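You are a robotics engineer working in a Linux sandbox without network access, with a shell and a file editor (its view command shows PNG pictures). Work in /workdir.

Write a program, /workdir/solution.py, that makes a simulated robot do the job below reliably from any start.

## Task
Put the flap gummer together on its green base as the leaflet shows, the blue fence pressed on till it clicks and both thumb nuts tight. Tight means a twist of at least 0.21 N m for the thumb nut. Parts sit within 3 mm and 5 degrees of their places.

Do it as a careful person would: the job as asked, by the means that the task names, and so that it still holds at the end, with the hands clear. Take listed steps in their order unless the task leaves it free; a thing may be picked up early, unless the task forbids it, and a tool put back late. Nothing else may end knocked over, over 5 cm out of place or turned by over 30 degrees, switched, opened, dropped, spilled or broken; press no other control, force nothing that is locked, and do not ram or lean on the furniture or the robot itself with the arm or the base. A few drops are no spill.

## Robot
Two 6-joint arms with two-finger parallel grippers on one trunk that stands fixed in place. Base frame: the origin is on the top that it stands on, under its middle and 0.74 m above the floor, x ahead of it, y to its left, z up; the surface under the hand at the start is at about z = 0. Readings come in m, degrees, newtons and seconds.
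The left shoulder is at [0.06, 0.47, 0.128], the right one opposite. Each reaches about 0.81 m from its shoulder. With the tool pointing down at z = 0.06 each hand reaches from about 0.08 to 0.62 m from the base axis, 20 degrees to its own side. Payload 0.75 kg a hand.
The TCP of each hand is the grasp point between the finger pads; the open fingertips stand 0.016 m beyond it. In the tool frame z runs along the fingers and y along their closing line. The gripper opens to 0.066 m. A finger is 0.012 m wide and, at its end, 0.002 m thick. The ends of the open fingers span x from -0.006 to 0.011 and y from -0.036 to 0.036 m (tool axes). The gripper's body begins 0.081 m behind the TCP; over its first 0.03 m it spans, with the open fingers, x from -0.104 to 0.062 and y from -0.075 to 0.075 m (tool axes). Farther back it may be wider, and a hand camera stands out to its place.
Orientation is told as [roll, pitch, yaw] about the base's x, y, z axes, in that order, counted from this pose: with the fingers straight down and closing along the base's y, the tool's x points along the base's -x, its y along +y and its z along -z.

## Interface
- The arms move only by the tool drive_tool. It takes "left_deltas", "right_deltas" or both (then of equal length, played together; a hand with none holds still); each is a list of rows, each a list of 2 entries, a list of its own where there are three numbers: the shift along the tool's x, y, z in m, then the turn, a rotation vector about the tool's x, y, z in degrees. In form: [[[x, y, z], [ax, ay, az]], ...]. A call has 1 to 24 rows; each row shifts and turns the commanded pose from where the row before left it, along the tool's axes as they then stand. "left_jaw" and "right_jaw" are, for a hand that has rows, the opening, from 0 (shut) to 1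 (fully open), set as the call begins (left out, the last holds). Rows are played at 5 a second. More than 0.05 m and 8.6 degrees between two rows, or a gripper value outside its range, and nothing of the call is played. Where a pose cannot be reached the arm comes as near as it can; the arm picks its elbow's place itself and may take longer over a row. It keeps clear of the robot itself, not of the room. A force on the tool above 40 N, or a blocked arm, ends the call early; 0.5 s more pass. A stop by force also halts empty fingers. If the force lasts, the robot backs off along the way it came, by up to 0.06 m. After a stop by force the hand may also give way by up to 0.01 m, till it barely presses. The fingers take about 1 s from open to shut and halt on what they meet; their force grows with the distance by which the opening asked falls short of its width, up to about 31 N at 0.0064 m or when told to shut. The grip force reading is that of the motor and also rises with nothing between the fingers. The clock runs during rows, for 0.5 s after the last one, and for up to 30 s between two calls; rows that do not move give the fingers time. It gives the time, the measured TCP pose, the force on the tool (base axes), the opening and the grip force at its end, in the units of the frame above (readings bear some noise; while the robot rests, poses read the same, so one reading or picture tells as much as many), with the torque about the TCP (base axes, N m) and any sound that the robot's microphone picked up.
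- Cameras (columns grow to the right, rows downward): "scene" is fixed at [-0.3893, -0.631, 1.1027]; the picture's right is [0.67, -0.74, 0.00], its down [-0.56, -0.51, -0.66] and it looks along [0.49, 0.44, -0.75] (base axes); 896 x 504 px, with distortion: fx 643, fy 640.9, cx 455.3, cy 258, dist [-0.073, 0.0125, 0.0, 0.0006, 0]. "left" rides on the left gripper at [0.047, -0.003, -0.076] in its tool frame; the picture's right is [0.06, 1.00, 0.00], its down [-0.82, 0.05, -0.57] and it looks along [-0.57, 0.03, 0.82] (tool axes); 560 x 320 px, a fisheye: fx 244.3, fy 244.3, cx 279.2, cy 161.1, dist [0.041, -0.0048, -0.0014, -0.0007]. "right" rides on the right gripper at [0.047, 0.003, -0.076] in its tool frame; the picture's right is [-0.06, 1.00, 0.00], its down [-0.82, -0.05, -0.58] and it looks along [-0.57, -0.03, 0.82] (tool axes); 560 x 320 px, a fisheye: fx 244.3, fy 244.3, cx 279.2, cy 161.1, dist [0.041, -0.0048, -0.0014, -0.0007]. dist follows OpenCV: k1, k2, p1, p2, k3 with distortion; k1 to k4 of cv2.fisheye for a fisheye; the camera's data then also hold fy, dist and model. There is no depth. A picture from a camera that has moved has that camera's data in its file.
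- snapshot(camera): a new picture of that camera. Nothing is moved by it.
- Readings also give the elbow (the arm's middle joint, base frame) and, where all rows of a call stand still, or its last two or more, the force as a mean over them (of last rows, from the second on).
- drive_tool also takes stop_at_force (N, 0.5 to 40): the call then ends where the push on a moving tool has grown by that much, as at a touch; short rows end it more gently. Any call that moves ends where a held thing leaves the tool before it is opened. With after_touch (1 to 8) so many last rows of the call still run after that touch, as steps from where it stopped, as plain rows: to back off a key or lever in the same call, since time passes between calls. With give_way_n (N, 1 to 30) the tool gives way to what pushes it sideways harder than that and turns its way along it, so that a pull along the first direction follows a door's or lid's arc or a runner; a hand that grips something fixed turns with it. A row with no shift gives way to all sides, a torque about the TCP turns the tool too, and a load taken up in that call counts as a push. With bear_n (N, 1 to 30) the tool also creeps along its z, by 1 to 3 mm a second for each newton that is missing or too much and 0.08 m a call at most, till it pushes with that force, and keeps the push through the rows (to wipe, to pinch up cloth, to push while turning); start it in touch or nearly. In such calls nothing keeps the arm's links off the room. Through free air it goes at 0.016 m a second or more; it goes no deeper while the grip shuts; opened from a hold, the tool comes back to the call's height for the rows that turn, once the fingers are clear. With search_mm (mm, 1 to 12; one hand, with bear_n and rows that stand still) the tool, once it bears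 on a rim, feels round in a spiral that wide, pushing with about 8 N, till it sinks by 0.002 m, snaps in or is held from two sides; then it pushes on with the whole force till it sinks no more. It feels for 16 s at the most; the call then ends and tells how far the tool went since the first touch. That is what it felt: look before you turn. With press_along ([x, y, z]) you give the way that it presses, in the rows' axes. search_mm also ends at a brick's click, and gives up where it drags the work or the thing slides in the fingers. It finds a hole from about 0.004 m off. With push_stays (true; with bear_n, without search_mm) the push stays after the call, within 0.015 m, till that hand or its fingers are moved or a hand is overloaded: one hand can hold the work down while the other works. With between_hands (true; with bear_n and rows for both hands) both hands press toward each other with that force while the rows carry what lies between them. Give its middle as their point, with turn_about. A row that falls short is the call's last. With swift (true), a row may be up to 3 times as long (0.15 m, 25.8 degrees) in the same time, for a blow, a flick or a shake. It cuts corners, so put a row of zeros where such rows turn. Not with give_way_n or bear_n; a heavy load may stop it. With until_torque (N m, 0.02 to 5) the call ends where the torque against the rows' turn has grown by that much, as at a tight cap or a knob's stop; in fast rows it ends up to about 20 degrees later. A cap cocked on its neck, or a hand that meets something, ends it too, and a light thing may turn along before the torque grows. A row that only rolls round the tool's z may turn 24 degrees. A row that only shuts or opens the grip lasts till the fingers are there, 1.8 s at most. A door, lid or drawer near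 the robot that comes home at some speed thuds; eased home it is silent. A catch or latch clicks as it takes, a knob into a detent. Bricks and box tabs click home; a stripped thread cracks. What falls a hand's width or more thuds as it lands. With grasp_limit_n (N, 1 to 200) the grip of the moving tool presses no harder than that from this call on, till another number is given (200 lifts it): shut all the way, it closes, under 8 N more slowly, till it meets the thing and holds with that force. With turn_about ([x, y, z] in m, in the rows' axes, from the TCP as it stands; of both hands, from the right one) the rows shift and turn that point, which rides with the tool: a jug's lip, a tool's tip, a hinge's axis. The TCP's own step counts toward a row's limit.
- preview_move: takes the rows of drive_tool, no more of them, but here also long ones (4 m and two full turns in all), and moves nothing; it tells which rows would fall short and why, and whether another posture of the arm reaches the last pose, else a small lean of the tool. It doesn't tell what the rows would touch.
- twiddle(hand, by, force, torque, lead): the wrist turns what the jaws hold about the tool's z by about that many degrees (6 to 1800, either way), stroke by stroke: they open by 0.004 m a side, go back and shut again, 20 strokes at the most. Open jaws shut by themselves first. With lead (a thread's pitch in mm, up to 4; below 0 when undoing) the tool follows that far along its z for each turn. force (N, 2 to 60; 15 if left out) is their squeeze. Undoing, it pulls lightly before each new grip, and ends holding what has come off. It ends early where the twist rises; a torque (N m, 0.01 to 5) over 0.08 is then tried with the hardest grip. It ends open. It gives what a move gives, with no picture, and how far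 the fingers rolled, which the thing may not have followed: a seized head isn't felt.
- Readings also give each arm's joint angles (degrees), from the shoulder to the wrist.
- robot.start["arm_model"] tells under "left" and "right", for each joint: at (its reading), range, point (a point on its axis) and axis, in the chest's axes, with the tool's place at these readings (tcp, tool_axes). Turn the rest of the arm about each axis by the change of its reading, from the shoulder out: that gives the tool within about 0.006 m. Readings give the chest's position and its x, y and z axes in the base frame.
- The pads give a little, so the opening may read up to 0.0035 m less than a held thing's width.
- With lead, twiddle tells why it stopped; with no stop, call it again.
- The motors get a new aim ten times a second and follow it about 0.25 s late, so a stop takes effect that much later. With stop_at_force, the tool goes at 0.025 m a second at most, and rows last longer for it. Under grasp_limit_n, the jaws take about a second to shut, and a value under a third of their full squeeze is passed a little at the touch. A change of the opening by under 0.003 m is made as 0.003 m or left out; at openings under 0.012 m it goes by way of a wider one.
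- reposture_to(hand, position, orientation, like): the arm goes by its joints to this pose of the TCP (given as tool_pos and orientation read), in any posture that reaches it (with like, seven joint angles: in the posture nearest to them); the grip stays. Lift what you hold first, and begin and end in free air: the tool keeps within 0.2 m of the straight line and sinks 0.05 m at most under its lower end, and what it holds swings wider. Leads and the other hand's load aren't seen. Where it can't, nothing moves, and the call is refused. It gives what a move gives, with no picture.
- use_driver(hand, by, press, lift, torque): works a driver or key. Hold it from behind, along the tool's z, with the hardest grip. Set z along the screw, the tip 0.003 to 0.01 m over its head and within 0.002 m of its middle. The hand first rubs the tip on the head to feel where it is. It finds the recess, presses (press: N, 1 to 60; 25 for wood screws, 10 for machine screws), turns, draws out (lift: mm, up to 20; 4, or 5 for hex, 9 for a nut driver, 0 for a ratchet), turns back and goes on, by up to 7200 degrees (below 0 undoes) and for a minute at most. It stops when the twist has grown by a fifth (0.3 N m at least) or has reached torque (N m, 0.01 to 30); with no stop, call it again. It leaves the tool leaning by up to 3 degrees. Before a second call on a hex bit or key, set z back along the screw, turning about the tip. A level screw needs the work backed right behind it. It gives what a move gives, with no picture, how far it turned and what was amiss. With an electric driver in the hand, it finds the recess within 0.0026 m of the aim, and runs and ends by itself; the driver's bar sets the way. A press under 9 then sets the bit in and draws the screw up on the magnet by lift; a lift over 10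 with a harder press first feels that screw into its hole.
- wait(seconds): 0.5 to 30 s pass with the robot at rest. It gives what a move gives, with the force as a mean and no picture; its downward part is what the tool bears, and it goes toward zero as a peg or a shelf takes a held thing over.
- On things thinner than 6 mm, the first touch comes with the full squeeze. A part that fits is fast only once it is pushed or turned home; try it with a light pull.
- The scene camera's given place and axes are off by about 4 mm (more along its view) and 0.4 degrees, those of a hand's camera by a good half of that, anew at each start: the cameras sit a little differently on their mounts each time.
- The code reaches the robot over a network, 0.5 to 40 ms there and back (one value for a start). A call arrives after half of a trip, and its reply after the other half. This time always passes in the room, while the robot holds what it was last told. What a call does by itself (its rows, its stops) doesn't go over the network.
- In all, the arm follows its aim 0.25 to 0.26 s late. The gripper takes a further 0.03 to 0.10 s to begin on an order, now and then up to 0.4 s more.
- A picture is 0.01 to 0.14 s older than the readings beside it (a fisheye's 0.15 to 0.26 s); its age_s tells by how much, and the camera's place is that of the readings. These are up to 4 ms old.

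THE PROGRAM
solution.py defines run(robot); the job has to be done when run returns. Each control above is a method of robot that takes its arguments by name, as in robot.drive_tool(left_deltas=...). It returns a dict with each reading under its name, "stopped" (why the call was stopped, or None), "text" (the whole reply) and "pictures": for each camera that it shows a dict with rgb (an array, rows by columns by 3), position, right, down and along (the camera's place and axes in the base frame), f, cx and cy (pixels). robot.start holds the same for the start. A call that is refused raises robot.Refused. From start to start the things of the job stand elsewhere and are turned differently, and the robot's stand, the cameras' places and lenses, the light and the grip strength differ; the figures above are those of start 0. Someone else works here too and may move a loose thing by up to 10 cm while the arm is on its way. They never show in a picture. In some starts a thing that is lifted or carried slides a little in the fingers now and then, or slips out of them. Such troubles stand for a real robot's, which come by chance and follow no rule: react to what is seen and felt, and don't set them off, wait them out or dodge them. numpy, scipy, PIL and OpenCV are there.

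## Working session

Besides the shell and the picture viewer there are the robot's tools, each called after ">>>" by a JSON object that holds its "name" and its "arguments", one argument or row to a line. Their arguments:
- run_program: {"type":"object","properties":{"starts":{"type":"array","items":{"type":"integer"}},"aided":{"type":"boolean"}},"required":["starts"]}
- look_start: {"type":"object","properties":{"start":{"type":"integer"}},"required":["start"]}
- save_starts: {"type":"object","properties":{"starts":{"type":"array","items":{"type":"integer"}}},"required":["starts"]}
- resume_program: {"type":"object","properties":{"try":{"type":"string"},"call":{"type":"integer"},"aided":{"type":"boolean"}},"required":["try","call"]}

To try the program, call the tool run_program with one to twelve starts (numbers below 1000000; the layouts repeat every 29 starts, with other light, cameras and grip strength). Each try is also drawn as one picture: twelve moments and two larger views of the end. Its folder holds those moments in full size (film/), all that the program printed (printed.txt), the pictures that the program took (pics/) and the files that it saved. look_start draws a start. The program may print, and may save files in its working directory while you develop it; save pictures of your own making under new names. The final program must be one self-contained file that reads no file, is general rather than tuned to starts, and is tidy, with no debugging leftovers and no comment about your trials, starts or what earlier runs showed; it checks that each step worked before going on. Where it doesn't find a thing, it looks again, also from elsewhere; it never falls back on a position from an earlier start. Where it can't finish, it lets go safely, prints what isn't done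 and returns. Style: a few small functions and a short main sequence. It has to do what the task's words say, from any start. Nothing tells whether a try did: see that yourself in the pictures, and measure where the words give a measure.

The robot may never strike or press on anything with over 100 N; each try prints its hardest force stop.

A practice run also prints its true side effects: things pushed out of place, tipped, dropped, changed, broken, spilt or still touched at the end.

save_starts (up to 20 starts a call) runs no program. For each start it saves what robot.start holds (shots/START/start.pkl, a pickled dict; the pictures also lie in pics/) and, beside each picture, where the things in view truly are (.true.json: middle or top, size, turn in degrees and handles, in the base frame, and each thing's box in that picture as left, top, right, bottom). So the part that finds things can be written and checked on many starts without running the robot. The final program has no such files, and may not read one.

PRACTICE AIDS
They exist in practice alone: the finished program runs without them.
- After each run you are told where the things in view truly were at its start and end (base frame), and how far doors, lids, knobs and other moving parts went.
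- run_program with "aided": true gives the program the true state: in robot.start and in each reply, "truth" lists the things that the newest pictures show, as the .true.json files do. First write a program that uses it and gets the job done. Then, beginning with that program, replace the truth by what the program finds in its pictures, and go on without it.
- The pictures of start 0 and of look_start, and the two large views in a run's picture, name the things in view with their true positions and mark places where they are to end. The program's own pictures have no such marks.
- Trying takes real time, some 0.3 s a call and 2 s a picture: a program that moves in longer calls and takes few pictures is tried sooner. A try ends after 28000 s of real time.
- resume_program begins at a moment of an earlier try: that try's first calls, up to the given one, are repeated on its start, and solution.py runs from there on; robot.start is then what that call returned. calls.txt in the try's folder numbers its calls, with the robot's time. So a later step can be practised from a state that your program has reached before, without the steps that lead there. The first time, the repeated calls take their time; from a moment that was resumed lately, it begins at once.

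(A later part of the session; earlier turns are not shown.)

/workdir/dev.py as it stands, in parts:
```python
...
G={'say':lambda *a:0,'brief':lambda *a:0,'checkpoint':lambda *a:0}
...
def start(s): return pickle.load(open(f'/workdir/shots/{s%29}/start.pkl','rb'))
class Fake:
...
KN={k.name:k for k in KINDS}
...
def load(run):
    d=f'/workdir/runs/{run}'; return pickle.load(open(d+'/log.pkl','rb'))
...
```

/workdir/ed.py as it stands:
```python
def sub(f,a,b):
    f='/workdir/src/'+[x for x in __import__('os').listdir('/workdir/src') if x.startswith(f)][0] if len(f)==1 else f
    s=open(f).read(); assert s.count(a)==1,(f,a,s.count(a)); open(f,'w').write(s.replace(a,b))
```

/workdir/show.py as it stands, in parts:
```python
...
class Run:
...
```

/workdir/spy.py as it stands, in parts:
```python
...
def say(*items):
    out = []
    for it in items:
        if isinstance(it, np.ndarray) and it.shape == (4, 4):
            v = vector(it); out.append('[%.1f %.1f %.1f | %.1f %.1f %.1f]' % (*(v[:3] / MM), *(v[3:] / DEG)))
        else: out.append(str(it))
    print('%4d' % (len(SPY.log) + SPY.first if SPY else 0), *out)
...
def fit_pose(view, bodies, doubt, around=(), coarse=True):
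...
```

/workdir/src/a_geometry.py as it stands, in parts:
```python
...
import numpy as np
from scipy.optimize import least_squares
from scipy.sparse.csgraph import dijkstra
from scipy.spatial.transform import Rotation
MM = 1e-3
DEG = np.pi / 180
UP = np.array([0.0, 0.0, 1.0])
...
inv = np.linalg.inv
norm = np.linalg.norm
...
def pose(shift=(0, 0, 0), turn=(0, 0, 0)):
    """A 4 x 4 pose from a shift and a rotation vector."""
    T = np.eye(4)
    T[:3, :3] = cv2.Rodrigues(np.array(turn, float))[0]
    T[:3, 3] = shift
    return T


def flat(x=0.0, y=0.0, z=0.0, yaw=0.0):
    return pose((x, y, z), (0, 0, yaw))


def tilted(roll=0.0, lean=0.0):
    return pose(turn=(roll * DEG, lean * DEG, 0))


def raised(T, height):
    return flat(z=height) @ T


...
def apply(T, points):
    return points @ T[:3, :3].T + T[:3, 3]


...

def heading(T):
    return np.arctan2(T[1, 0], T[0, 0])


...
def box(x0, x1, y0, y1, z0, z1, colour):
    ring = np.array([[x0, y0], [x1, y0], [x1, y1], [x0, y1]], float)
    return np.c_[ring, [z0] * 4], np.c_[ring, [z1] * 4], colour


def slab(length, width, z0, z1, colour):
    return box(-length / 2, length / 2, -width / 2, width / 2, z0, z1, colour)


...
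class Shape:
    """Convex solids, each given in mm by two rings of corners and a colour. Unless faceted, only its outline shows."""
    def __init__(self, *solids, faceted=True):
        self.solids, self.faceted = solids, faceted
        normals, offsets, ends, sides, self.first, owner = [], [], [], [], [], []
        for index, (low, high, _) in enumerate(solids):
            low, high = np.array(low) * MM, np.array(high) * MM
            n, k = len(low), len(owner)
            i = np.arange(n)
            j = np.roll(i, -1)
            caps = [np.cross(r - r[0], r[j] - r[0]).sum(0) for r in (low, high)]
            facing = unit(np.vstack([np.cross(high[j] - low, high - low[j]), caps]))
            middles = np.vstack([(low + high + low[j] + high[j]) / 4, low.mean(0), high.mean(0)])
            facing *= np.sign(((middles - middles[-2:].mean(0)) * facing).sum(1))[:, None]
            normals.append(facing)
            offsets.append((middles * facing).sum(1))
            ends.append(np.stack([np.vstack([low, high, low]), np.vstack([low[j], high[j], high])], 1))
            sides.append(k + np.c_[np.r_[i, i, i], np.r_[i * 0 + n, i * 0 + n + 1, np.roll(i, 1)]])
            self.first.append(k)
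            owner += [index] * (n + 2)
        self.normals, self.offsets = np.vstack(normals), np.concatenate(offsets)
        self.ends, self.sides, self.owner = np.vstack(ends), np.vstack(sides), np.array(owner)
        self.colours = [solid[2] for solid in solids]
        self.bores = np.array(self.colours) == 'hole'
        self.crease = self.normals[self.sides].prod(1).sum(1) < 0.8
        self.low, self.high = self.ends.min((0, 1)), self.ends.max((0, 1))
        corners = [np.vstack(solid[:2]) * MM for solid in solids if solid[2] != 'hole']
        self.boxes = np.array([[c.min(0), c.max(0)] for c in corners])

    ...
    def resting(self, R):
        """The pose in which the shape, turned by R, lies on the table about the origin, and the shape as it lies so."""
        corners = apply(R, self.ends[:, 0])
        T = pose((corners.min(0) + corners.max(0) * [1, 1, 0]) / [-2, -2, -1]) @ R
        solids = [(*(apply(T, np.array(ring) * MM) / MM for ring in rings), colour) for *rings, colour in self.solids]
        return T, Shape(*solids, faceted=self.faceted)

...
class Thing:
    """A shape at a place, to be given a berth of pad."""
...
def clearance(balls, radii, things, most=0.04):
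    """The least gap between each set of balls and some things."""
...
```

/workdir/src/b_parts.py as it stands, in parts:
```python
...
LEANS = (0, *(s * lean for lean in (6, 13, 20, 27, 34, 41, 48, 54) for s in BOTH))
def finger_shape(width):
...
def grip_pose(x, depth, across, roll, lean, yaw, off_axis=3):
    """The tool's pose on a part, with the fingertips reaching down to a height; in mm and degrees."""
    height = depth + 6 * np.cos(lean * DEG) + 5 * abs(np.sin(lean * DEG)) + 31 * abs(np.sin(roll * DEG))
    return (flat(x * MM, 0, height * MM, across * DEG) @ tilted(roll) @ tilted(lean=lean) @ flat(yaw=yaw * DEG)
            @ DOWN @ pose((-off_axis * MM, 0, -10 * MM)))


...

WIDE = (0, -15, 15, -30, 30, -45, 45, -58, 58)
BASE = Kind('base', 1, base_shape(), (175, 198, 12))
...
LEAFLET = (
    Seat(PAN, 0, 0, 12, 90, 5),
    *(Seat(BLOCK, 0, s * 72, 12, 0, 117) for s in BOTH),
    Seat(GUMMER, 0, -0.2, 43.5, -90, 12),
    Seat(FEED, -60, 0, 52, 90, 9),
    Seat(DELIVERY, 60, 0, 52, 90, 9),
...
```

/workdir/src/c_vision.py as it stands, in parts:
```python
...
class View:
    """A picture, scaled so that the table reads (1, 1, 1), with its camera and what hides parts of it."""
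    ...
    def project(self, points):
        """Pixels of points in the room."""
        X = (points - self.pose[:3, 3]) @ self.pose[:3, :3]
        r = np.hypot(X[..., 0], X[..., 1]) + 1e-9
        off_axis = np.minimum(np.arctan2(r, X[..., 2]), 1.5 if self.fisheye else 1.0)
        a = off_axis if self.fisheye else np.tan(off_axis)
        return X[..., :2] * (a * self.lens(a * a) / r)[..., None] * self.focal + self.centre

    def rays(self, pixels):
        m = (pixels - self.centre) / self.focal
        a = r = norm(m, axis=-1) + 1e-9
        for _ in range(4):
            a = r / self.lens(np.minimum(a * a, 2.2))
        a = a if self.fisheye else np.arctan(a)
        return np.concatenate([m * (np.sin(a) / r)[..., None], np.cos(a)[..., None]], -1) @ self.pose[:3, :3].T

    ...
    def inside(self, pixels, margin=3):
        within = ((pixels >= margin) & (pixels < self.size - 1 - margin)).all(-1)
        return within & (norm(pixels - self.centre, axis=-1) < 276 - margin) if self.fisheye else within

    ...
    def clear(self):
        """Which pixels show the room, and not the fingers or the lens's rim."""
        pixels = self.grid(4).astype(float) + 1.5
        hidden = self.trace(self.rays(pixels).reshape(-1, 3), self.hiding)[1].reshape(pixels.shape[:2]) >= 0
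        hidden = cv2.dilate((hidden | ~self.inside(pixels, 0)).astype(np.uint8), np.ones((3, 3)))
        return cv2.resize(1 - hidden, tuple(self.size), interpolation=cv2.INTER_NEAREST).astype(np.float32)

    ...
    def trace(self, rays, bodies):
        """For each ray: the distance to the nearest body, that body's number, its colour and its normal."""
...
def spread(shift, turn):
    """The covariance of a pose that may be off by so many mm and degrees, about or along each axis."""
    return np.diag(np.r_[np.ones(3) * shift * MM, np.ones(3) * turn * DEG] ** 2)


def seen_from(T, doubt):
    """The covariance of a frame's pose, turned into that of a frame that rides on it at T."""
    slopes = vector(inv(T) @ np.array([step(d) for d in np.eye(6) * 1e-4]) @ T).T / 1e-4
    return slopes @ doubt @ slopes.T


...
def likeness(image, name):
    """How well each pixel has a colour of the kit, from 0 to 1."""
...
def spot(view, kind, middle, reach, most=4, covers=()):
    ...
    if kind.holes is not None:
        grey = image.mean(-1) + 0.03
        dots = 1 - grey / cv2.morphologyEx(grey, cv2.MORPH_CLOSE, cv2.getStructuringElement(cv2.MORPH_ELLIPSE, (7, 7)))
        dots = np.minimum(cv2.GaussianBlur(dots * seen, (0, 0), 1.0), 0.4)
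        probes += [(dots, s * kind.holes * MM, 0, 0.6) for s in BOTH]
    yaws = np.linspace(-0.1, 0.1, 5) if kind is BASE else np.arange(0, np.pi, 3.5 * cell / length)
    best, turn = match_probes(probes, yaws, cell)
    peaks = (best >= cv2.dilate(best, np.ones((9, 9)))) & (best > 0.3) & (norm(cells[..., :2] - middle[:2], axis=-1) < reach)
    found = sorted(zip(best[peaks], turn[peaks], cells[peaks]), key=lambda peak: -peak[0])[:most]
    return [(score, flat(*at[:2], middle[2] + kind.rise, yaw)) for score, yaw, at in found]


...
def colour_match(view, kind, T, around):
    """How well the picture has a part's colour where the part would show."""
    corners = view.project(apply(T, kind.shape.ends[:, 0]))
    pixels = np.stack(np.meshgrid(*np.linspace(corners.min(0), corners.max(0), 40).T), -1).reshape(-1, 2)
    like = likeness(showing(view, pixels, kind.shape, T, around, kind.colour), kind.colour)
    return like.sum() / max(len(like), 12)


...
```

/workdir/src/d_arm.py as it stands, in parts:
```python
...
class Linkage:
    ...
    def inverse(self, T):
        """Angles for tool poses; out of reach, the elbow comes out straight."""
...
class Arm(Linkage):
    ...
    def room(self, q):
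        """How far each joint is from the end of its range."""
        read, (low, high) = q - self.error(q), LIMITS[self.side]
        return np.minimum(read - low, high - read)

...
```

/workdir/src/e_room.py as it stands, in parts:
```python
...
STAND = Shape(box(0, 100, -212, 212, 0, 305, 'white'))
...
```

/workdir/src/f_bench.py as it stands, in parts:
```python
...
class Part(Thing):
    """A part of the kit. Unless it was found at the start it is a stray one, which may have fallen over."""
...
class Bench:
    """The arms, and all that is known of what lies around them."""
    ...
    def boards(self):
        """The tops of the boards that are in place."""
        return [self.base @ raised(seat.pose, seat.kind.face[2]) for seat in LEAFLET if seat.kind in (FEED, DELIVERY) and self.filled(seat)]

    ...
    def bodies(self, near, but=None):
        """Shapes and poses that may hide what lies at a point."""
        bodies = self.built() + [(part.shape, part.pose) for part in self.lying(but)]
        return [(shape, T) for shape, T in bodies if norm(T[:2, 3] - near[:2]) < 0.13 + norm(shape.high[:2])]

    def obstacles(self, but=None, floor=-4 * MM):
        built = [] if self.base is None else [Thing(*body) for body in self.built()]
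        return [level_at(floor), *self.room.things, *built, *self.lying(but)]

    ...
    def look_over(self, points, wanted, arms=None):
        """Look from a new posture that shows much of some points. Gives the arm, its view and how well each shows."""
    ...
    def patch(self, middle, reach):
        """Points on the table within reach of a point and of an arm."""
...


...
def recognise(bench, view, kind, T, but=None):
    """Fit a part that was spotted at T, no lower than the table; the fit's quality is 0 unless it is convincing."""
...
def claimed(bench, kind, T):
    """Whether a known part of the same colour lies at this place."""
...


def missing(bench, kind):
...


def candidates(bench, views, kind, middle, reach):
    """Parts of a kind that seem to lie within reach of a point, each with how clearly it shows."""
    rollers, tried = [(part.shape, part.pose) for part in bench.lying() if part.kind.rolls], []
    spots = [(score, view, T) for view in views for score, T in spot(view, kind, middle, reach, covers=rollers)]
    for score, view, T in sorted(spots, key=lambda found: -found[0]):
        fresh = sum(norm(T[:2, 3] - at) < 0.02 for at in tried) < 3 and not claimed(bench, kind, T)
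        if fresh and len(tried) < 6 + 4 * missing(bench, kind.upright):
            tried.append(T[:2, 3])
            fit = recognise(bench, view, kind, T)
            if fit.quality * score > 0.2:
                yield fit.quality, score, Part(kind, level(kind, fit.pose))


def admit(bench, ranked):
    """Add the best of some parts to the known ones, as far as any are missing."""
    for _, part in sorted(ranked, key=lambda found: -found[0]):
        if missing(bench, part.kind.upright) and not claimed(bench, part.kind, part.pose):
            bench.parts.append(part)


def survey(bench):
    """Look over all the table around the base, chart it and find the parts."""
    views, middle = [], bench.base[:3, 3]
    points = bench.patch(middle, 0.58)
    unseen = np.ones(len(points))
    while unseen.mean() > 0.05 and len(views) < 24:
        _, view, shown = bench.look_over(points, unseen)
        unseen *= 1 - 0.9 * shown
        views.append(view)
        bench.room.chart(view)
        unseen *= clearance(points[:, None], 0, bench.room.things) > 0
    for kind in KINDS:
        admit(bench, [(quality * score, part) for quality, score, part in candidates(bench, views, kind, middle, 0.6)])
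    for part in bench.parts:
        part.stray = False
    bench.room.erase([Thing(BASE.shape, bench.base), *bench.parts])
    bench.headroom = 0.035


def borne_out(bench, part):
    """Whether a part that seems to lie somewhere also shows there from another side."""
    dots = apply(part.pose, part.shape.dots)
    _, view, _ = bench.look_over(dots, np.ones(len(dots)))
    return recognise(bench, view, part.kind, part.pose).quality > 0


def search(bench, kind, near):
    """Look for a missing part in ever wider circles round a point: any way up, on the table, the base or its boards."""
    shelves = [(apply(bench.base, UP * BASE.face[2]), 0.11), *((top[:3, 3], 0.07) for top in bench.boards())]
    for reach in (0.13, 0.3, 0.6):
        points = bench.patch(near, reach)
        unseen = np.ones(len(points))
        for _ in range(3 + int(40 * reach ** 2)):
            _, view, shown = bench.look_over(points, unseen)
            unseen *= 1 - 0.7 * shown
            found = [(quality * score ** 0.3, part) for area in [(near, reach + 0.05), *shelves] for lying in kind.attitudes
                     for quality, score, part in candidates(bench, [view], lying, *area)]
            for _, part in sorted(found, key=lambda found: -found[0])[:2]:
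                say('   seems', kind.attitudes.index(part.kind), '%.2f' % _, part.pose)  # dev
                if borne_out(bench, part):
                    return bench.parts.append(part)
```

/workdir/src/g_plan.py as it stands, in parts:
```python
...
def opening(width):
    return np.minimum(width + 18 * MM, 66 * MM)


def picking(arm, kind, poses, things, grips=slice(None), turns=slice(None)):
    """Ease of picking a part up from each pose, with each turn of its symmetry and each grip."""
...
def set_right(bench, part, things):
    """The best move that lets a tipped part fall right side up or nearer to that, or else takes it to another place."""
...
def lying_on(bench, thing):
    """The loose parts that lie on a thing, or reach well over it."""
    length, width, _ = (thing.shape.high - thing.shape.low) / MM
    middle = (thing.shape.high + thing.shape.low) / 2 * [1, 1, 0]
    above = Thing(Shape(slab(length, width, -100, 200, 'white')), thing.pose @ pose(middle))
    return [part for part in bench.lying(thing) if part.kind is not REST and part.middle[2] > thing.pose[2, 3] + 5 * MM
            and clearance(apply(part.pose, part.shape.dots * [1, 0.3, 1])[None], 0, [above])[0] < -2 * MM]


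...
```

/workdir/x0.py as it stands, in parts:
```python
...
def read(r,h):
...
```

View /workdir/v/a.png

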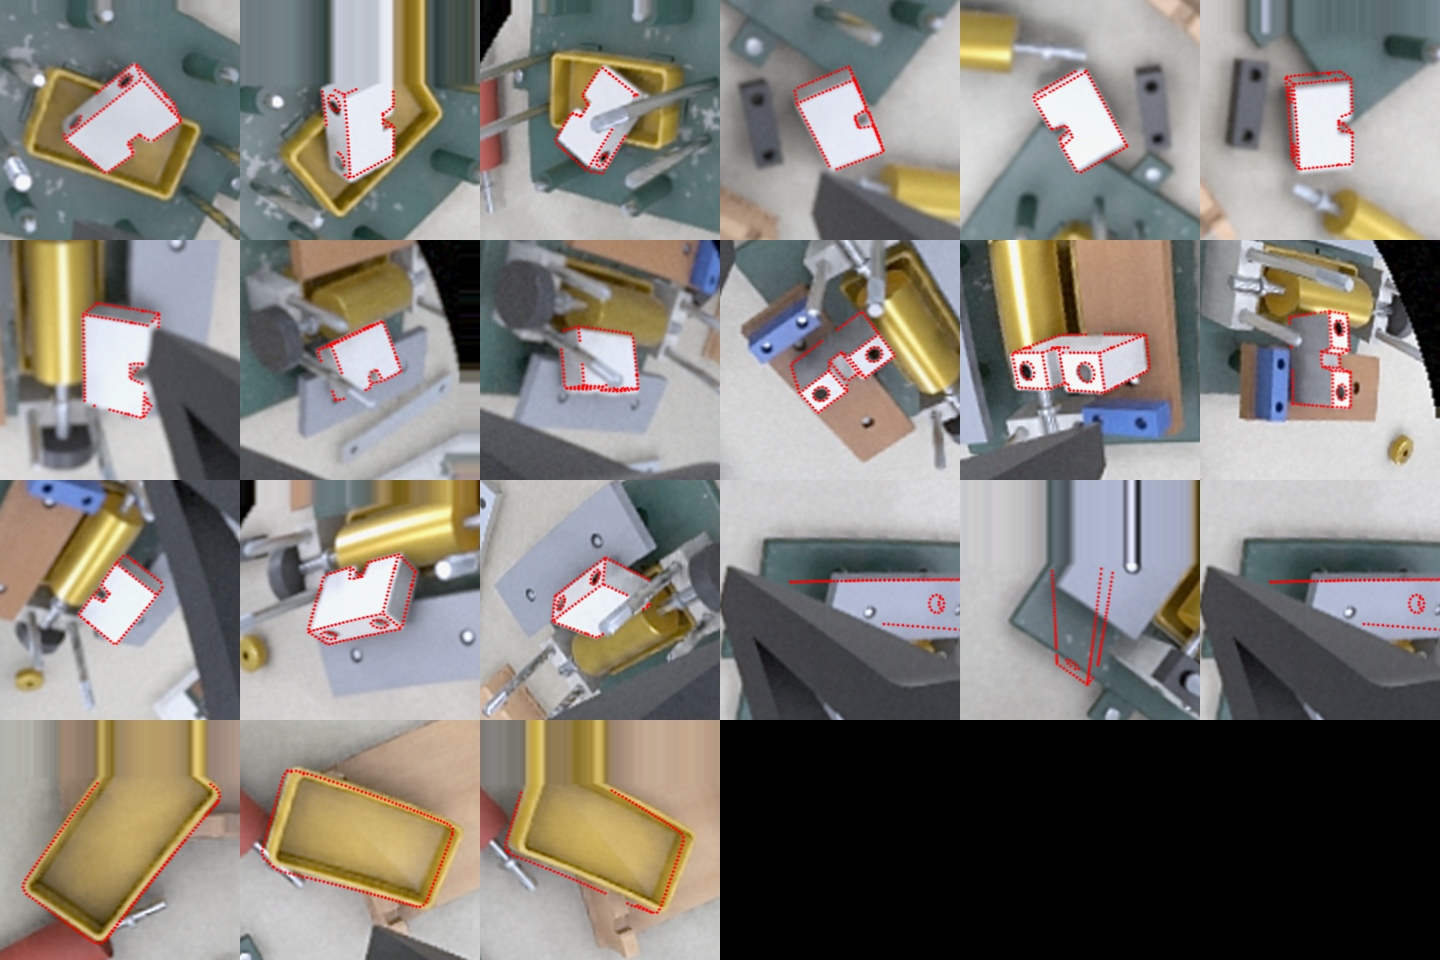

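```bash
cd /workdir && python - <<'E'
from ed import sub
sub('a', "from scipy.optimize import least_squares\n", "from scipy.ndimage import gaussian_filter, map_coordinates\nfrom scipy.optimize import least_squares\n")
sub('a', """        self.low, self.high = self.ends.min((0, 1)), self.ends.max((0, 1))
""", """        self.low, self.high = self.ends.min((0, 1)), self.ends.max((0, 1))
        self.middle, self.size = (self.low + self.high) / 2, self.high - self.low
""")
sub('g', """    length, width, _ = (thing.shape.high - thing.shape.low) / MM
    middle = (thing.shape.high + thing.shape.low) / 2 * [1, 1, 0]
    above = Thing(Shape(slab(length, width, -100, 200, 'white')), thing.pose @ pose(middle))
""", """    above = Thing(Shape(slab(*thing.shape.size[:2] / MM, -100, 200, 'white')), thing.pose @ flat(*thing.shape.middle[:2]))
""")
s=open('src/f_bench.py').read()
a=s.index("def borne_out(")
new='''def borne_out(bench, part):
    """Whether a part that seems to lie somewhere also shows there from another side."""
    dots = apply(part.pose, part.shape.dots)
    _, view, _ = bench.look_over(dots, np.ones(len(dots)))
    fit = recognise(bench, view, part.kind, part.pose)
    say('   borne out %.2f' % fit.quality, inv(part.pose) @ fit.pose)  # dev
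    return fit.quality > 0


def unexplained(bench, view, kind, points):
    """Which of some points a view shows where nothing known has a kind's colour, and how much they have that colour."""
    fixed = [(thing.shape, thing.pose) for thing in bench.room.things]
    depth, which, colour, _ = view.trace(view.rays(view.grid(2)).reshape(-1, 3), fixed + bench.bodies(points.mean(0)))
    image, pixels = cv2.GaussianBlur(view.image, (0, 0), 1), view.project(points)
    like, expected = (np.maximum(likeness(rgb, kind.colour), likeness(rgb / 0.7, kind.colour)) for rgb in (image, colour[:, :3]))
    depth[(which >= 0) & ((which < len(fixed)) | (expected > 0.5))] = 0
    u, v = pixels.clip(0, view.size - 1).astype(int).T
    in_front = norm(points - view.pose[:3, 3], axis=1) < depth.reshape(view.size[1] // 2, -1)[v // 2, u // 2]
    seen = view.inside(pixels) * view.clear[v, u] * in_front
    return seen, seen * (like - 0.5 * likeness(image, 'table') - 0.3)[v, u]


def settle(bench, views, kind, T, shift, turn):
    """Fit a part, given by the pose of its middle, to one view after another. Gives how well it shows, and that pose."""
    qualities, around, origin = [], bench.bodies(T[:3, 3]), pose(-kind.shape.middle)
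    for view in views:
        fit = fit_pose(view, [(kind.shape, T @ origin)], seen_from(origin, spread(shift, turn)), around)
        qualities.append(fit.share * min(fit.count / 50, 1) * colour_match(view, kind, fit.pose, around) ** 0.15)
        T = fit.pose @ inv(origin) if fit.share > 0.5 else T
    return np.mean(qualities), T


def find_askew(bench, views, kind, near, cell=5 * MM):
    """Find a part at any tilt and height round a point: where all views show its colour, try it turned every way."""
    grid = np.mgrid[-36:37, -36:37, :28]
    points, body = near + cell * grid.reshape(3, -1).T, bench.random.uniform(-0.5, 0.5, (120, 3)) * kind.shape.size
    seen, like = np.array([unexplained(bench, view, kind, points) for view in views]).swapaxes(0, 1)
    filled = (like.sum(0) / (seen.sum(0) + 2) * (clearance(points[:, None], 0, bench.room.things) > 0)).reshape(grid.shape[1:])
    odds = gaussian_filter(filled, 1.5).ravel() * np.exp(-(norm((points - near)[:, :2], axis=1) / 0.25) ** 2)
    if odds.max() < 0.05:
        return None
    odds = np.maximum(odds - odds.max() / 2, 0) * (norm(points - points[odds.argmax()], axis=1) < 0.6 * kind.shape.size.max())
    shown = like.clip(0) @ odds
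    views, guesses = [views[k] for k in np.argsort(-shown)[:3] if shown[k] > 0.3 * shown.max()], []
    for turn in Rotation.from_quat(bench.random.normal(size=(300, 4))):
        at = bench.random.choice(points, 100, p=odds / odds.sum())
        scores = map_coordinates(filled, (at[:, None] + turn.apply(body) - points[0]).T / cell, order=1, cval=-0.3).mean(0)
        guesses.append((scores.max(), pose(at[scores.argmax()], turn.as_rotvec())))
    guesses = [settle(bench, views[:2], kind, T, 5, 10) for _, T in ranked(guesses)[:90]]
    guesses = [settle(bench, views[::-1], kind, T @ tilted(roll), 3, 4) for _, T in ranked(guesses)[:6] for roll in (0, 180)]
    quality, T = ranked(guesses)[0]
    say('   askew %.2f' % quality, len(views), T)  # dev
    bench.last = quality, T, views  # dev
    if quality > 0.68 and len(views) > 1:
        return Part(*Askew.at(kind, T @ pose(-kind.shape.middle)))


def search(bench, kind, near):
    """Look for a missing part in ever wider circles round a point: on the table, the base or its boards, or else askew."""
    shelves, views = [(apply(bench.base, UP * BASE.face[2]), 0.11), *((top[:3, 3], 0.07) for top in bench.boards())], []
    for reach in (0.13, 0.3, 0.6):
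        points = bench.patch(near, reach)
        unseen = np.ones(len(points))
        for _ in range(4 + int(40 * reach ** 2)):
            _, view, shown = bench.look_over(points, unseen)
            unseen, views = unseen * (1 - 0.7 * shown), [*views, view]
            found = [(quality * score ** 0.3, part) for area in [(near, reach + 0.05), *shelves] for lying in kind.attitudes
                     for quality, score, part in candidates(bench, [view], lying, *area)]
            for _, part in ranked(found)[:2]:
                say('   seems', kind.attitudes.index(part.kind), '%.2f' % _, part.pose)  # dev
                if borne_out(bench, part):
                    return bench.parts.append(part)
        if reach < 0.6 and not kind.rolls and (part := find_askew(bench, views, kind, near)):
            return bench.parts.append(part)
'''
open('src/f_bench.py','w').write(s[:a]+new)
sub('f', '''def admit(bench, ranked):
    """Add the best of some parts to the known ones, as far as any are missing."""
    for _, part in sorted(ranked, key=lambda found: -found[0]):
        if missing(bench, part.kind.upright) and not claimed(bench, part.kind, part.pose):
            bench.parts.append(part)


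''', '')
sub('f', '''        admit(bench, [(quality * score, part) for quality, score, part in candidates(bench, views, kind, middle, 0.6)])
''', '''        for _, part in ranked((quality * score, part) for quality, score, part in candidates(bench, views, kind, middle, 0.6)):
            if missing(bench, kind) and not claimed(bench, kind, part.pose):
                bench.parts.append(part)
''')
sub('f', "for score, view, T in sorted(spots, key=lambda found: -found[0]):", "for score, view, T in ranked(spots):")
sub('c', "found = sorted(zip(best[peaks], turn[peaks], cells[peaks]), key=lambda peak: -peak[0])[:most]", "found = ranked(zip(best[peaks], turn[peaks], cells[peaks]))[:most]")
sub('a', '''def heading(T):''', '''def ranked(scored):
    """Tuples that begin with a score, the best first."""
    return sorted(scored, key=lambda entry: -entry[0])


def heading(T):''')
sub('b', '''WIDE = (0,''', '''class Askew(Kind):
    """A kind as it lies when it has come to rest against other things, turned by R. Any two faces may do for a grip."""

    def __init__(self, kind, R):
        T, shape = kind.shape.resting(R)
        super().__init__(kind.name, kind.count, shape, shape.size / MM, symmetry=1)
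        self.upright, self.rightings, grips = kind, inv(T)[None], []
        for turn in Rotation.create_group('O'):
            frame, (length, width, height) = T @ pose(kind.shape.middle, turn.as_rotvec()), abs(turn.apply(kind.shape.size, True)) / MM
            grips += [(frame @ grip_pose(x * length, max(height / 2 - 13, 3 - height / 2), 0, 0, lean, 0), width * MM, abs(x) * length)
                      for x in (-0.3, -0.15, 0, 0.15, 0.3) for lean in LEANS[:11:2] + LEANS[1:11:2]]
        grips = [(G, width, off) for G, width, off in grips if width < 58 * MM and G[2, 2] < -0.55 and abs(G[2, 1]) < 0.6]
        self.grips, self.widths, off = map(np.array, zip(*grips))
        self.merit = -off / 10 - 8 * (1 + self.grips[:, 2, 2]) - 15 * self.grips[:, 2, 1] ** 2

    @classmethod
    def at(cls, kind, T):
        """The kind and the level pose for a part at T."""
        return cls(kind, T), T @ inv(kind.shape.resting(T)[0])


WIDE = (0,''')
E
cat > task.py <<'E'
import dev,os
from dev import *
cases=pickle.load(open('cases.pkl','rb'))
for (run,n),c in cases.items(): c['corner']=list(pickle.load(open(f'runs/{run}/check.pkl','rb')).values())[0]['corner']
B=Bench(Fake(start(0)))
def setup(c):
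    B.base=c['base']; B.parts=[]; B.room.leaflets=[Thing(STAND,T) for T in c['sheets']]; B.room.things=[*B.room.robot,Thing(Shape(box(0, 1000, -3000, 1000, -1000, 2000, 'table'), box(-3000, 1000, 0, 1000, -1000, 2000, 'table')),flat(*c['corner'])),*B.room.leaflets]
    for name,T,seat in c['parts']: B.parts.append(Part(KN[name],T)); B.parts[-1].seat=None if seat is None else LEAFLET[seat]
    return [View(p,cam,[(finger_shape(w),tool)]) for p,cam,w,tool in c['pics']]
HARD=[('052_start132',134),('052_start137',127),('052_start137',998),('052_start143',455),('051_start130',396),('043_start92',594),('052_start136',147)]
if __name__=='__main__':
    ims=[]; keys=HARD if len(sys.argv)<2 else [k for k in cases if k not in HARD and len(cases[k]['pics'])>1 and 'roller' not in cases[k]['name']][int(sys.argv[1])::2]
    for key in keys:
        c=cases[key]; views=setup(c)[:int(os.environ.get('NV',4))]; kind=KN[c['name']]; t=time.time(); B.last=None
        part=find_askew(B,views,kind,c['near']); t=time.time()-t
        if B.last is None: print(key,c['name'],'none'); continue
        q,T,vs=B.last; m=T[:3,3]; T=T@pose(-kind.shape.middle)
        print(key,c['name'],len(vs),'%.2f'%q,'err',((m-c['truth']['centre'])*1e3).round(),'tilt %.0f/%d'%(np.arccos(T[2,2])/DEG,c['truth']['tilt']),'%.0fs'%t,end=' ')
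        if part and key in HARD:
            B.parts.append(part); B.room.free[:]=0.05; mv=set_right(B,part,B.obstacles(part))
            print(len(part.kind.grips),'%.1f'%mv.score,mv.arm and (mv.arm.side,part.kind.widths[mv.grip].round(3),(part.pose@part.kind.grips[mv.grip])[:3,2].round(2),'upright' if abs(mv.goal[2,2])<.999 else 'as it lies'),end='')
        print(flush=True)
E
python task.py
```

```text
('052_start132', 134) bearing block 3 0.87 err [-1. -1.  1.] tilt 99/99 18s 260 -34.8 ('left', np.float64(0.037), array([ 0.13, -0.2 , -0.97]), 'as it lies')
('052_start137', 127) bearing block 3 0.80 err [8. 1. 3.] tilt 77/76 18s 250 -23.0 ('left', np.float64(0.037), array([ 0.  , -0.26, -0.97]), 'as it lies')
('052_start137', 998) bearing block 3 0.81 err [4. 2. 1.] tilt 58/56 19s 250 -inf None
('052_start143', 455) bearing block 3 0.76 err [-4.  3. -1.] tilt 22/21 19s 260 -2.0 ('left', np.float64(0.018), array([-0.04, -0.01, -1.  ]), 'upright')
('051_start130', 396) bearing block 2 0.90 err [1. 1. 3.] tilt 131/131 18s 150 -inf None
('043_start92', 594) tie bar 2 0.30 err [-153. -127.   54.] tilt 62/120 14s 
('052_start136', 147) paste pan 3 0.85 err [10. -3. -4.] tilt 15/0 16s 120 -3.2 ('left', np.float64(0.052), array([ 0.28, -0.05, -0.96]), 'upright')
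```

```bash
cd /workdir && (OMP_NUM_THREADS=1 python task.py 0 > o1.txt 2>&1 & OMP_NUM_THREADS=1 python task.py 1 > o2.txt 2>&1; wait); cat o1.txt o2.txt | sort | sed "s/('052_start//; s/bearing //"
```

```text
133', 288) feed board 3 0.88 err [ 1. -4. 10.] tilt 5/175 24s 
133', 511) block 3 0.85 err [ 5. -1.  1.] tilt 166/14 17s 
133', 739) cap 2 0.66 err [ 4. -1.  0.] tilt 1/180 14s 
134', 320) paper fence 1 0.81 err [-8.  1.  6.] tilt 84/90 6s 
135', 136) paste pan 1 0.89 err [10. -1.  5.] tilt 173/0 7s 
135', 227) block 3 0.80 err [11. -4. -0.] tilt 90/90 17s 
135', 261) block 2 0.82 err [-49. -30.  17.] tilt 91/90 16s 
135', 355) feed board 1 0.73 err [13.  7. 22.] tilt 163/0 10s 
135', 537) block 2 0.85 err [ 6. -2.  3.] tilt 90/90 15s 
135', 782) cap 2 0.80 err [ 9. -0. -1.] tilt 1/0 12s 
135', 931) thumb nut 1 0.71 err [ 9. -2.  2.] tilt 17/0 6s 
137', 316) block 2 0.83 err [4. 0. 1.] tilt 177/180 14s 
137', 666) delivery board 2 0.44 err [-38. -11.  64.] tilt 75/5 21s 
137', 778) block 3 0.78 err [ 91. 126.  -2.] tilt 77/0 22s 
138', 201) block 2 0.78 err [-3. -4.  1.] tilt 179/0 15s 
138', 466) block 2 0.87 err [-2. -2.  0.] tilt 89/90 18s 
138', 721) thumb nut 2 0.73 err [-2. -2. -1.] tilt 6/0 12s 
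138', 782) thumb nut none
139', 136) block none
139', 237) block 2 0.93 err [ 4.  2. -1.] tilt 176/180 16s 
140', 352) paper fence 2 0.96 err [ 6.  1. -3.] tilt 179/180 12s 
141', 177) block 1 0.98 err [-13.  16.  -5.] tilt 99/90 8s 
141', 339) delivery board 2 0.82 err [-5.  4. -2.] tilt 179/0 21s 
141', 399) paper fence 2 0.99 err [-4.  1.  1.] tilt 174/0 12s 
141', 518) block 3 0.87 err [-4. -0.  0.] tilt 91/90 16s 
141', 703) cap 2 0.87 err [-3. -1. -4.] tilt 5/0 13s 
141', 765) tie bar 1 0.99 err [-6.  2. -0.] tilt 178/0 11s 
141', 817) thumb nut none
141', 872) thumb nut 1 0.77 err [-6. -1.  1.] tilt 9/0 5s 
142', 103) paper fence 2 0.97 err [-2.  4. -2.] tilt 179/0 9s 
142', 161) block 1 0.98 err [-4.  1.  0.] tilt 91/90 9s 
142', 379) paper fence 2 0.98 err [-5.  0. -2.] tilt 1/0 12s 
142', 506) block 2 0.80 err [-2.  2. -0.] tilt 89/90 15s 
142', 749) thumb nut 1 0.61 err [-7.  3.  0.] tilt 177/180 5s 
143', 133) block none
143', 342) paper fence 2 0.97 err [-0.  3.  1.] tilt 179/0 11s 
```

```bash
cd /workdir && python - <<'E'
from ed import sub
sub('f', "    quality, T = ranked(guesses)[0]\n", "    quality, T = max(guesses, key=lambda guess: guess[0] + 0.04 * guess[1][2, 2])\n")
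E
cat > task2.py <<'E'
from task import *
import os
if not os.path.exists('askew.pkl'):
    out={}
    for key in HARD:
        c=cases[key]; views=setup(c)[:4]; find_askew(B,views,KN[c['name']],c['near']); out[key]=B.last[:2]
    pickle.dump(out,open('askew.pkl','wb'))
for key,(q,T) in pickle.load(open('askew.pkl','rb')).items():
    if q<.6: continue
    c=cases[key]; setup(c); kind=KN[c['name']]; part=Part(*Askew.at(kind,T@pose(-kind.shape.middle))); B.parts.append(part); k=part.kind
    print(key,'rel',(apply(inv(B.base),T[:3,3])*1e3).round(),'axes',T[:3,:3].round(2).T.tolist())
    things=B.obstacles(part)
    for arm in B.arms:
        s=picking(arm,k,part.pose[None],things)[0,0]; s0=picking(arm,k,part.pose[None],things[:1])[0,0]
        print('  ',arm.side,'reach',np.isfinite(s0).sum(),'clear',np.isfinite(s).sum(),'best %.1f'%(s+k.merit).max())
        ok=np.flatnonzero(np.isfinite(s0)); q=arm.inverse(part.pose@k.grips[ok]); q2=arm.inverse(raised(part.pose@k.grips[ok],.03))
        G=np.array([np.minimum(arm.clearance(q,opening(k.widths[ok]),[t]),arm.clearance(q2,opening(k.widths[ok]),[t])) for t in things]); o=np.argsort(-G.min(0))[:3]
        for j in o: print('       w %.0f'%(k.widths[ok[j]]*1e3),'z',(part.pose@k.grips[ok[j]])[:3,2].round(2),'gap %.1f'%(G[:,j].min()*1e3),things[G[:,j].argmin()].shape.colours[0],'ease %.1f merit %.1f'%(s0[ok[j]],k.merit[ok[j]]))
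    B.room.free[:]=0.05; mv=set_right(B,part,things); print('   ->','%.1f'%mv.score,mv.arm and (mv.arm.side,k.widths[mv.grip].round(3),(part.pose@k.grips[mv.grip])[:3,2].round(2),'upright' if abs(mv.goal[2,2])<.999 else 'as it lies'))
E
python task2.py
```

```text
('052_start132', 134) rel [-13.  -4.  39.] axes [[-0.84, 0.37, 0.39], [0.42, -0.01, 0.91], [0.33, 0.93, -0.15]]
   left reach 141 clear 2 best -12.8
       w 37 z [ 0.13 -0.2  -0.97] gap 0.3 green ease -0.0 merit -2.2
       w 37 z [ 0.13 -0.2  -0.97] gap 0.3 green ease -0.0 merit -2.2
       w 37 z [ 0.13 -0.2  -0.97] gap -1.0 green ease -0.0 merit -1.4
   right reach 154 clear 2 best -12.9
       w 37 z [ 0.13 -0.2  -0.97] gap 0.3 green ease -0.6 merit -2.2
       w 37 z [ 0.13 -0.2  -0.97] gap 0.3 green ease -0.1 merit -2.2
       w 37 z [ 0.13 -0.2  -0.97] gap -1.0 green ease -0.0 merit -1.4
   -> -34.8 ('left', np.float64(0.037), array([ 0.13, -0.2 , -0.97]), 'as it lies')
('052_start137', 127) rel [-70. 118.  19.] axes [[-0.89, 0.44, -0.12], [0.01, -0.25, -0.97], [-0.46, -0.86, 0.22]]
   left reach 173 clear 59 best -1.0
       w 37 z [ 0.1  -0.3  -0.95] gap 9.2 brass ease -0.0 merit -2.8
       w 37 z [ 0.1  -0.3  -0.95] gap 9.2 brass ease -0.3 merit -2.8
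       w 37 z [ 0.01 -0.25 -0.97] gap 8.6 black ease -0.8 merit -2.7
   right reach 0 clear 0 best -inf
   -> -23.0 ('left', np.float64(0.037), array([ 0.01, -0.25, -0.97]), 'as it lies')
('052_start137', 998) rel [ 31. -24.  70.] axes [[0.01, -1.0, 0.02], [0.53, -0.01, -0.85], [0.85, 0.02, 0.53]]
   left reach 130 clear 0 best -inf
       w 56 z [-0.03 -0.02 -1.  ] gap -3.6 green ease -0.4 merit -1.1
       w 56 z [-0.03 -0.02 -1.  ] gap -3.6 green ease -0.7 merit -1.1
       w 56 z [ 0.53 -0.01 -0.85] gap -6.1 green ease -0.0 merit -2.3
   right reach 99 clear 0 best -inf
       w 56 z [ 0.53 -0.01 -0.85] gap -6.1 green ease -0.0 merit -2.3
       w 56 z [ 0.53 -0.01 -0.85] gap -6.1 green ease -0.0 merit -2.3
       w 56 z [ 0.44 -0.01 -0.9 ] gap -6.6 green ease -0.0 merit -1.9
   -> -inf None
('052_start143', 455) rel [-37.  24.  77.] axes [[0.93, 0.01, -0.38], [-0.02, 1.0, -0.01], [0.38, 0.02, 0.93]]
   left reach 198 clear 148 best -0.0
       w 18 z [ 0.09 -0.01 -1.  ] gap 13.5 green ease -0.0 merit -1.7
       w 18 z [ 0.09 -0.01 -1.  ] gap 13.5 green ease -0.0 merit -1.7
       w 18 z [ 0.21 -0.01 -0.98] gap 13.3 green ease -0.0 merit -1.9
   right reach 24 clear 24 best -3.7
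       w 56 z [-0.36  0.33 -0.87] gap 7.1 brass ease -4.2 merit -3.7
       w 56 z [-0.36  0.33 -0.87] gap 7.1 brass ease -3.4 merit -3.7
       w 56 z [-0.36  0.33 -0.87] gap 7.1 brass ease -4.1 merit -3.4
   -> -2.0 ('left', np.float64(0.018), array([-0.04, -0.01, -1.  ]), 'upright')
('051_start130', 396) rel [ 29. -22.  69.] axes [[0.01, -1.0, 0.02], [-0.66, 0.01, 0.75], [-0.75, -0.02, -0.66]]
   left reach 65 clear 0 best -inf
       w 56 z [ 0.47 -0.01 -0.88] gap -4.9 green ease -0.0 merit -2.0
       w 56 z [ 0.47 -0.01 -0.88] gap -4.9 green ease -0.0 merit -2.0
       w 56 z [ 0.57 -0.01 -0.82] gap -5.8 green ease -0.0 merit -1.5
   right reach 73 clear 0 best -inf
       w 56 z [ 0.47 -0.01 -0.88] gap -4.9 green ease -0.0 merit -2.0
       w 56 z [ 0.47 -0.01 -0.88] gap -4.9 green ease -0.0 merit -2.0
       w 56 z [ 0.57 -0.01 -0.82] gap -5.8 green ease -0.0 merit -1.5
   -> -inf None
('052_start136', 147) rel [-51. 213.  42.] axes [[0.68, 0.73, -0.09], [-0.73, 0.64, -0.24], [-0.11, 0.23, 0.97]]
   left reach 95 clear 71 best -1.1
       w 52 z [ 0.41  0.13 -0.9 ] gap 15.1 wood ease -0.3 merit -3.1
       w 52 z [ 0.41  0.13 -0.9 ] gap 15.1 wood ease -0.0 merit -3.1
       w 52 z [ 0.34  0.04 -0.94] gap 15.1 wood ease -0.0 merit -2.8
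   right reach 0 clear 0 best -inf
   -> -3.1 ('left', np.float64(0.052), array([ 0.26, -0.06, -0.96]), 'upright')
```

```bash
cd /workdir && cat > tflip.py <<'E'
from show import *
import re
def notch(view,T):
    x=np.linspace(-12,12,25); pts=np.array([[a,b,36.5] for a in x for b in (-4,0,4)])*MM
    g=cv2.remap(view.image.mean(-1),view.project(apply(T,pts)).astype(np.float32)[None],None,cv2.INTER_LINEAR).reshape(25,3).mean(1)
    return g[abs(x)<6.5].min()/g[abs(x)>8.5].mean()
up=[];
for run in sys.argv[1:]:
    R=Run(run); seen=set()
    for f in R.fits:
        if f['bodies'][0][0]=='bearing block' and f['n'] and f['n'] not in seen and f['share']>.62 and f['who'][1] in('follow','fit_either_way') and abs(f['pose'][2,3])<.008:
            v=R.view(f['n']); t=[t for t in v.truth if t['name']=='bearing block' and norm(np.array(t['centre'][:2])-f['pose'][:2,3])<.015]
            if not t or t[0]['tilt'] not in (0,180): continue
            seen.add(f['n']); r=notch(v,f['pose']); d=norm(v.pose[:3,3]-f['pose'][:3,3])
            if t[0]['tilt']: print('FLIPPED',run,f['n'],'%.2f d %.2f'%(r,d))
            else: up.append((r,d,f['n'],int(run[-3:])))
up=np.array(up)
for sel in (up[:,1]<.2,up[:,1]>=.2): print(sel.sum(),np.percentile(up[sel,0],[0,10,50,90,97,100]).round(2)); print(up[sel][np.argsort(-up[sel,0])[:6]].round(2).tolist())
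E
python tflip.py 052_start13{2,3,5,7,8,9} 052_start14{1,2,3} 051_start12{2,4,7,9}
```

```text
FLIPPED 052_start137 323 1.00 d 0.44
FLIPPED 052_start137 326 0.99 d 0.37
FLIPPED 052_start137 331 0.99 d 0.18
FLIPPED 052_start137 332 0.98 d 0.18
FLIPPED 052_start137 334 0.98 d 0.15
FLIPPED 052_start137 336 0.92 d 0.13
FLIPPED 052_start139 242 1.00 d 0.33
FLIPPED 052_start139 245 0.99 d 0.37
FLIPPED 052_start139 514 0.98 d 0.19
FLIPPED 052_start139 515 0.98 d 0.19
FLIPPED 052_start139 517 1.00 d 0.16
FLIPPED 052_start139 519 1.00 d 0.14
255 [0.15 0.29 0.44 0.54 0.61 0.67]
[[0.67, 0.12, 464.0, 129.0], [0.67, 0.15, 1341.0, 137.0], [0.66, 0.15, 1340.0, 137.0], [0.65, 0.13, 462.0, 129.0], [0.64, 0.15, 123.0, 132.0], [0.63, 0.12, 1343.0, 137.0]]
130 [0.31 0.43 0.56 0.66 0.68 0.74]
[[0.74, 0.48, 59.0, 143.0], [0.73, 0.32, 49.0, 141.0], [0.7, 0.39, 566.0, 141.0], [0.69, 0.55, 51.0, 129.0], [0.68, 0.44, 80.0, 141.0], [0.67, 0.56, 87.0, 139.0]]
```

```bash
cd /workdir && ls && wc -l src/*.py && cat build.sh && cat drop.py
```

```text
afterslip.py
alltruth.pkl
ask.py
askew.pkl
bad.sh
build.sh
cal0.pkl
cal0.py
cal1.py
cal8.pkl
cases.pkl
crop.py
det.pkl
dev.py
diag.py
drop.py
drops.py
ed.py
ends.pkl
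final_048.py
found.pkl
geo0.pkl
geo0.py
heldshow.py
heldtest.py
ins.py
jl.py
lag.py
lag2.py
leadfit.py
leadrows.pkl
lib0.py
mkcases.py
mktip.sh
mont.py
nutfit.py
nutfit2.py
nutfit3.py
nutlog.py
o1
o1.txt
o2
o2.txt
pics
reg.py
resume.py
routes.pkl
runs
seg.sh
shots
show.py
simplan.out
simplan.py
slips.py
solution.py
spy.py
src
src_old1
src_old10
src_old11
src_old12
src_old13
src_old2
src_old3
src_old4
src_old5
src_old6
src_old7
src_old8
src_old9
start0
state.py
t.py
t1.py
t119.py
t2.py
t3.py
t4.py
t5.py
t6.py
t7.py
t8.py
t9.py
task.py
task2.py
tatt.py
tc.py
tc2.py
tcam.py
tends.py
tf.py
tfinal.py
tflip.py
tgum.py
ti.py
tip.py
tip_x.py
tl.py
tmem.py
tnut.py
tnut2.py
tpins.py
troute.py
tsure.py
tsure2.py
v
waytest.py
waytest2.py
why.py
x0.py
x1.py
x2.py
x3.py
x4.py
x5.py
x6.py
x7.py
xnut.py
   198 src/a_geometry.py
   188 src/b_parts.py
   323 src/c_vision.py
   281 src/d_arm.py
    62 src/e_room.py
   328 src/f_bench.py
   193 src/g_plan.py
   445 src/h_handling.py
  2018 total
#!/bin/sh
cd /workdir
if [ "$1" = final ]; then cat src/*.py | grep -v '# dev$' > solution.py; else cat src/*.py spy.py "$@" > solution.py; fi
python -c "import ast;ast.parse(open('/workdir/solution.py').read())"

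# ---- development only: lets parts fall on the way, to practise the recovery
_swing = Bench.swing
RNG = np.random.default_rng()
DROPS = {}
def _swing2(self, arm, goal, jaw=None):
    if arm.part and RNG.random() < 0.3 and not DROPS.get(len(CHECK)):
        DROPS[len(CHECK)] = 1
        arm.reset()
        q = np.vstack([arm.q, self.route(arm, goal, arm.width)])
        s = np.r_[0, np.cumsum(norm(np.diff(q, axis=0) * LEVERS, axis=1))]
        at = RNG.uniform(0.35, 0.97) * s[-1]
        point = lambda t: np.array([np.interp(t, s, c) for c in q.T])
        arm.steer([*q[1:][s[1:] < at], point(at)])
        arm.steer([point(at + 0.1)], jaw=arm.width + 0.02, hold=2)
        arm.play(hold=2, jaw=0.002)
        say('DROPPED', arm.part.kind.name, arm.tool)
        raise Trouble('dropped for practice')
    _swing(self, arm, goal, jaw)
Bench.swing = _swing2
```

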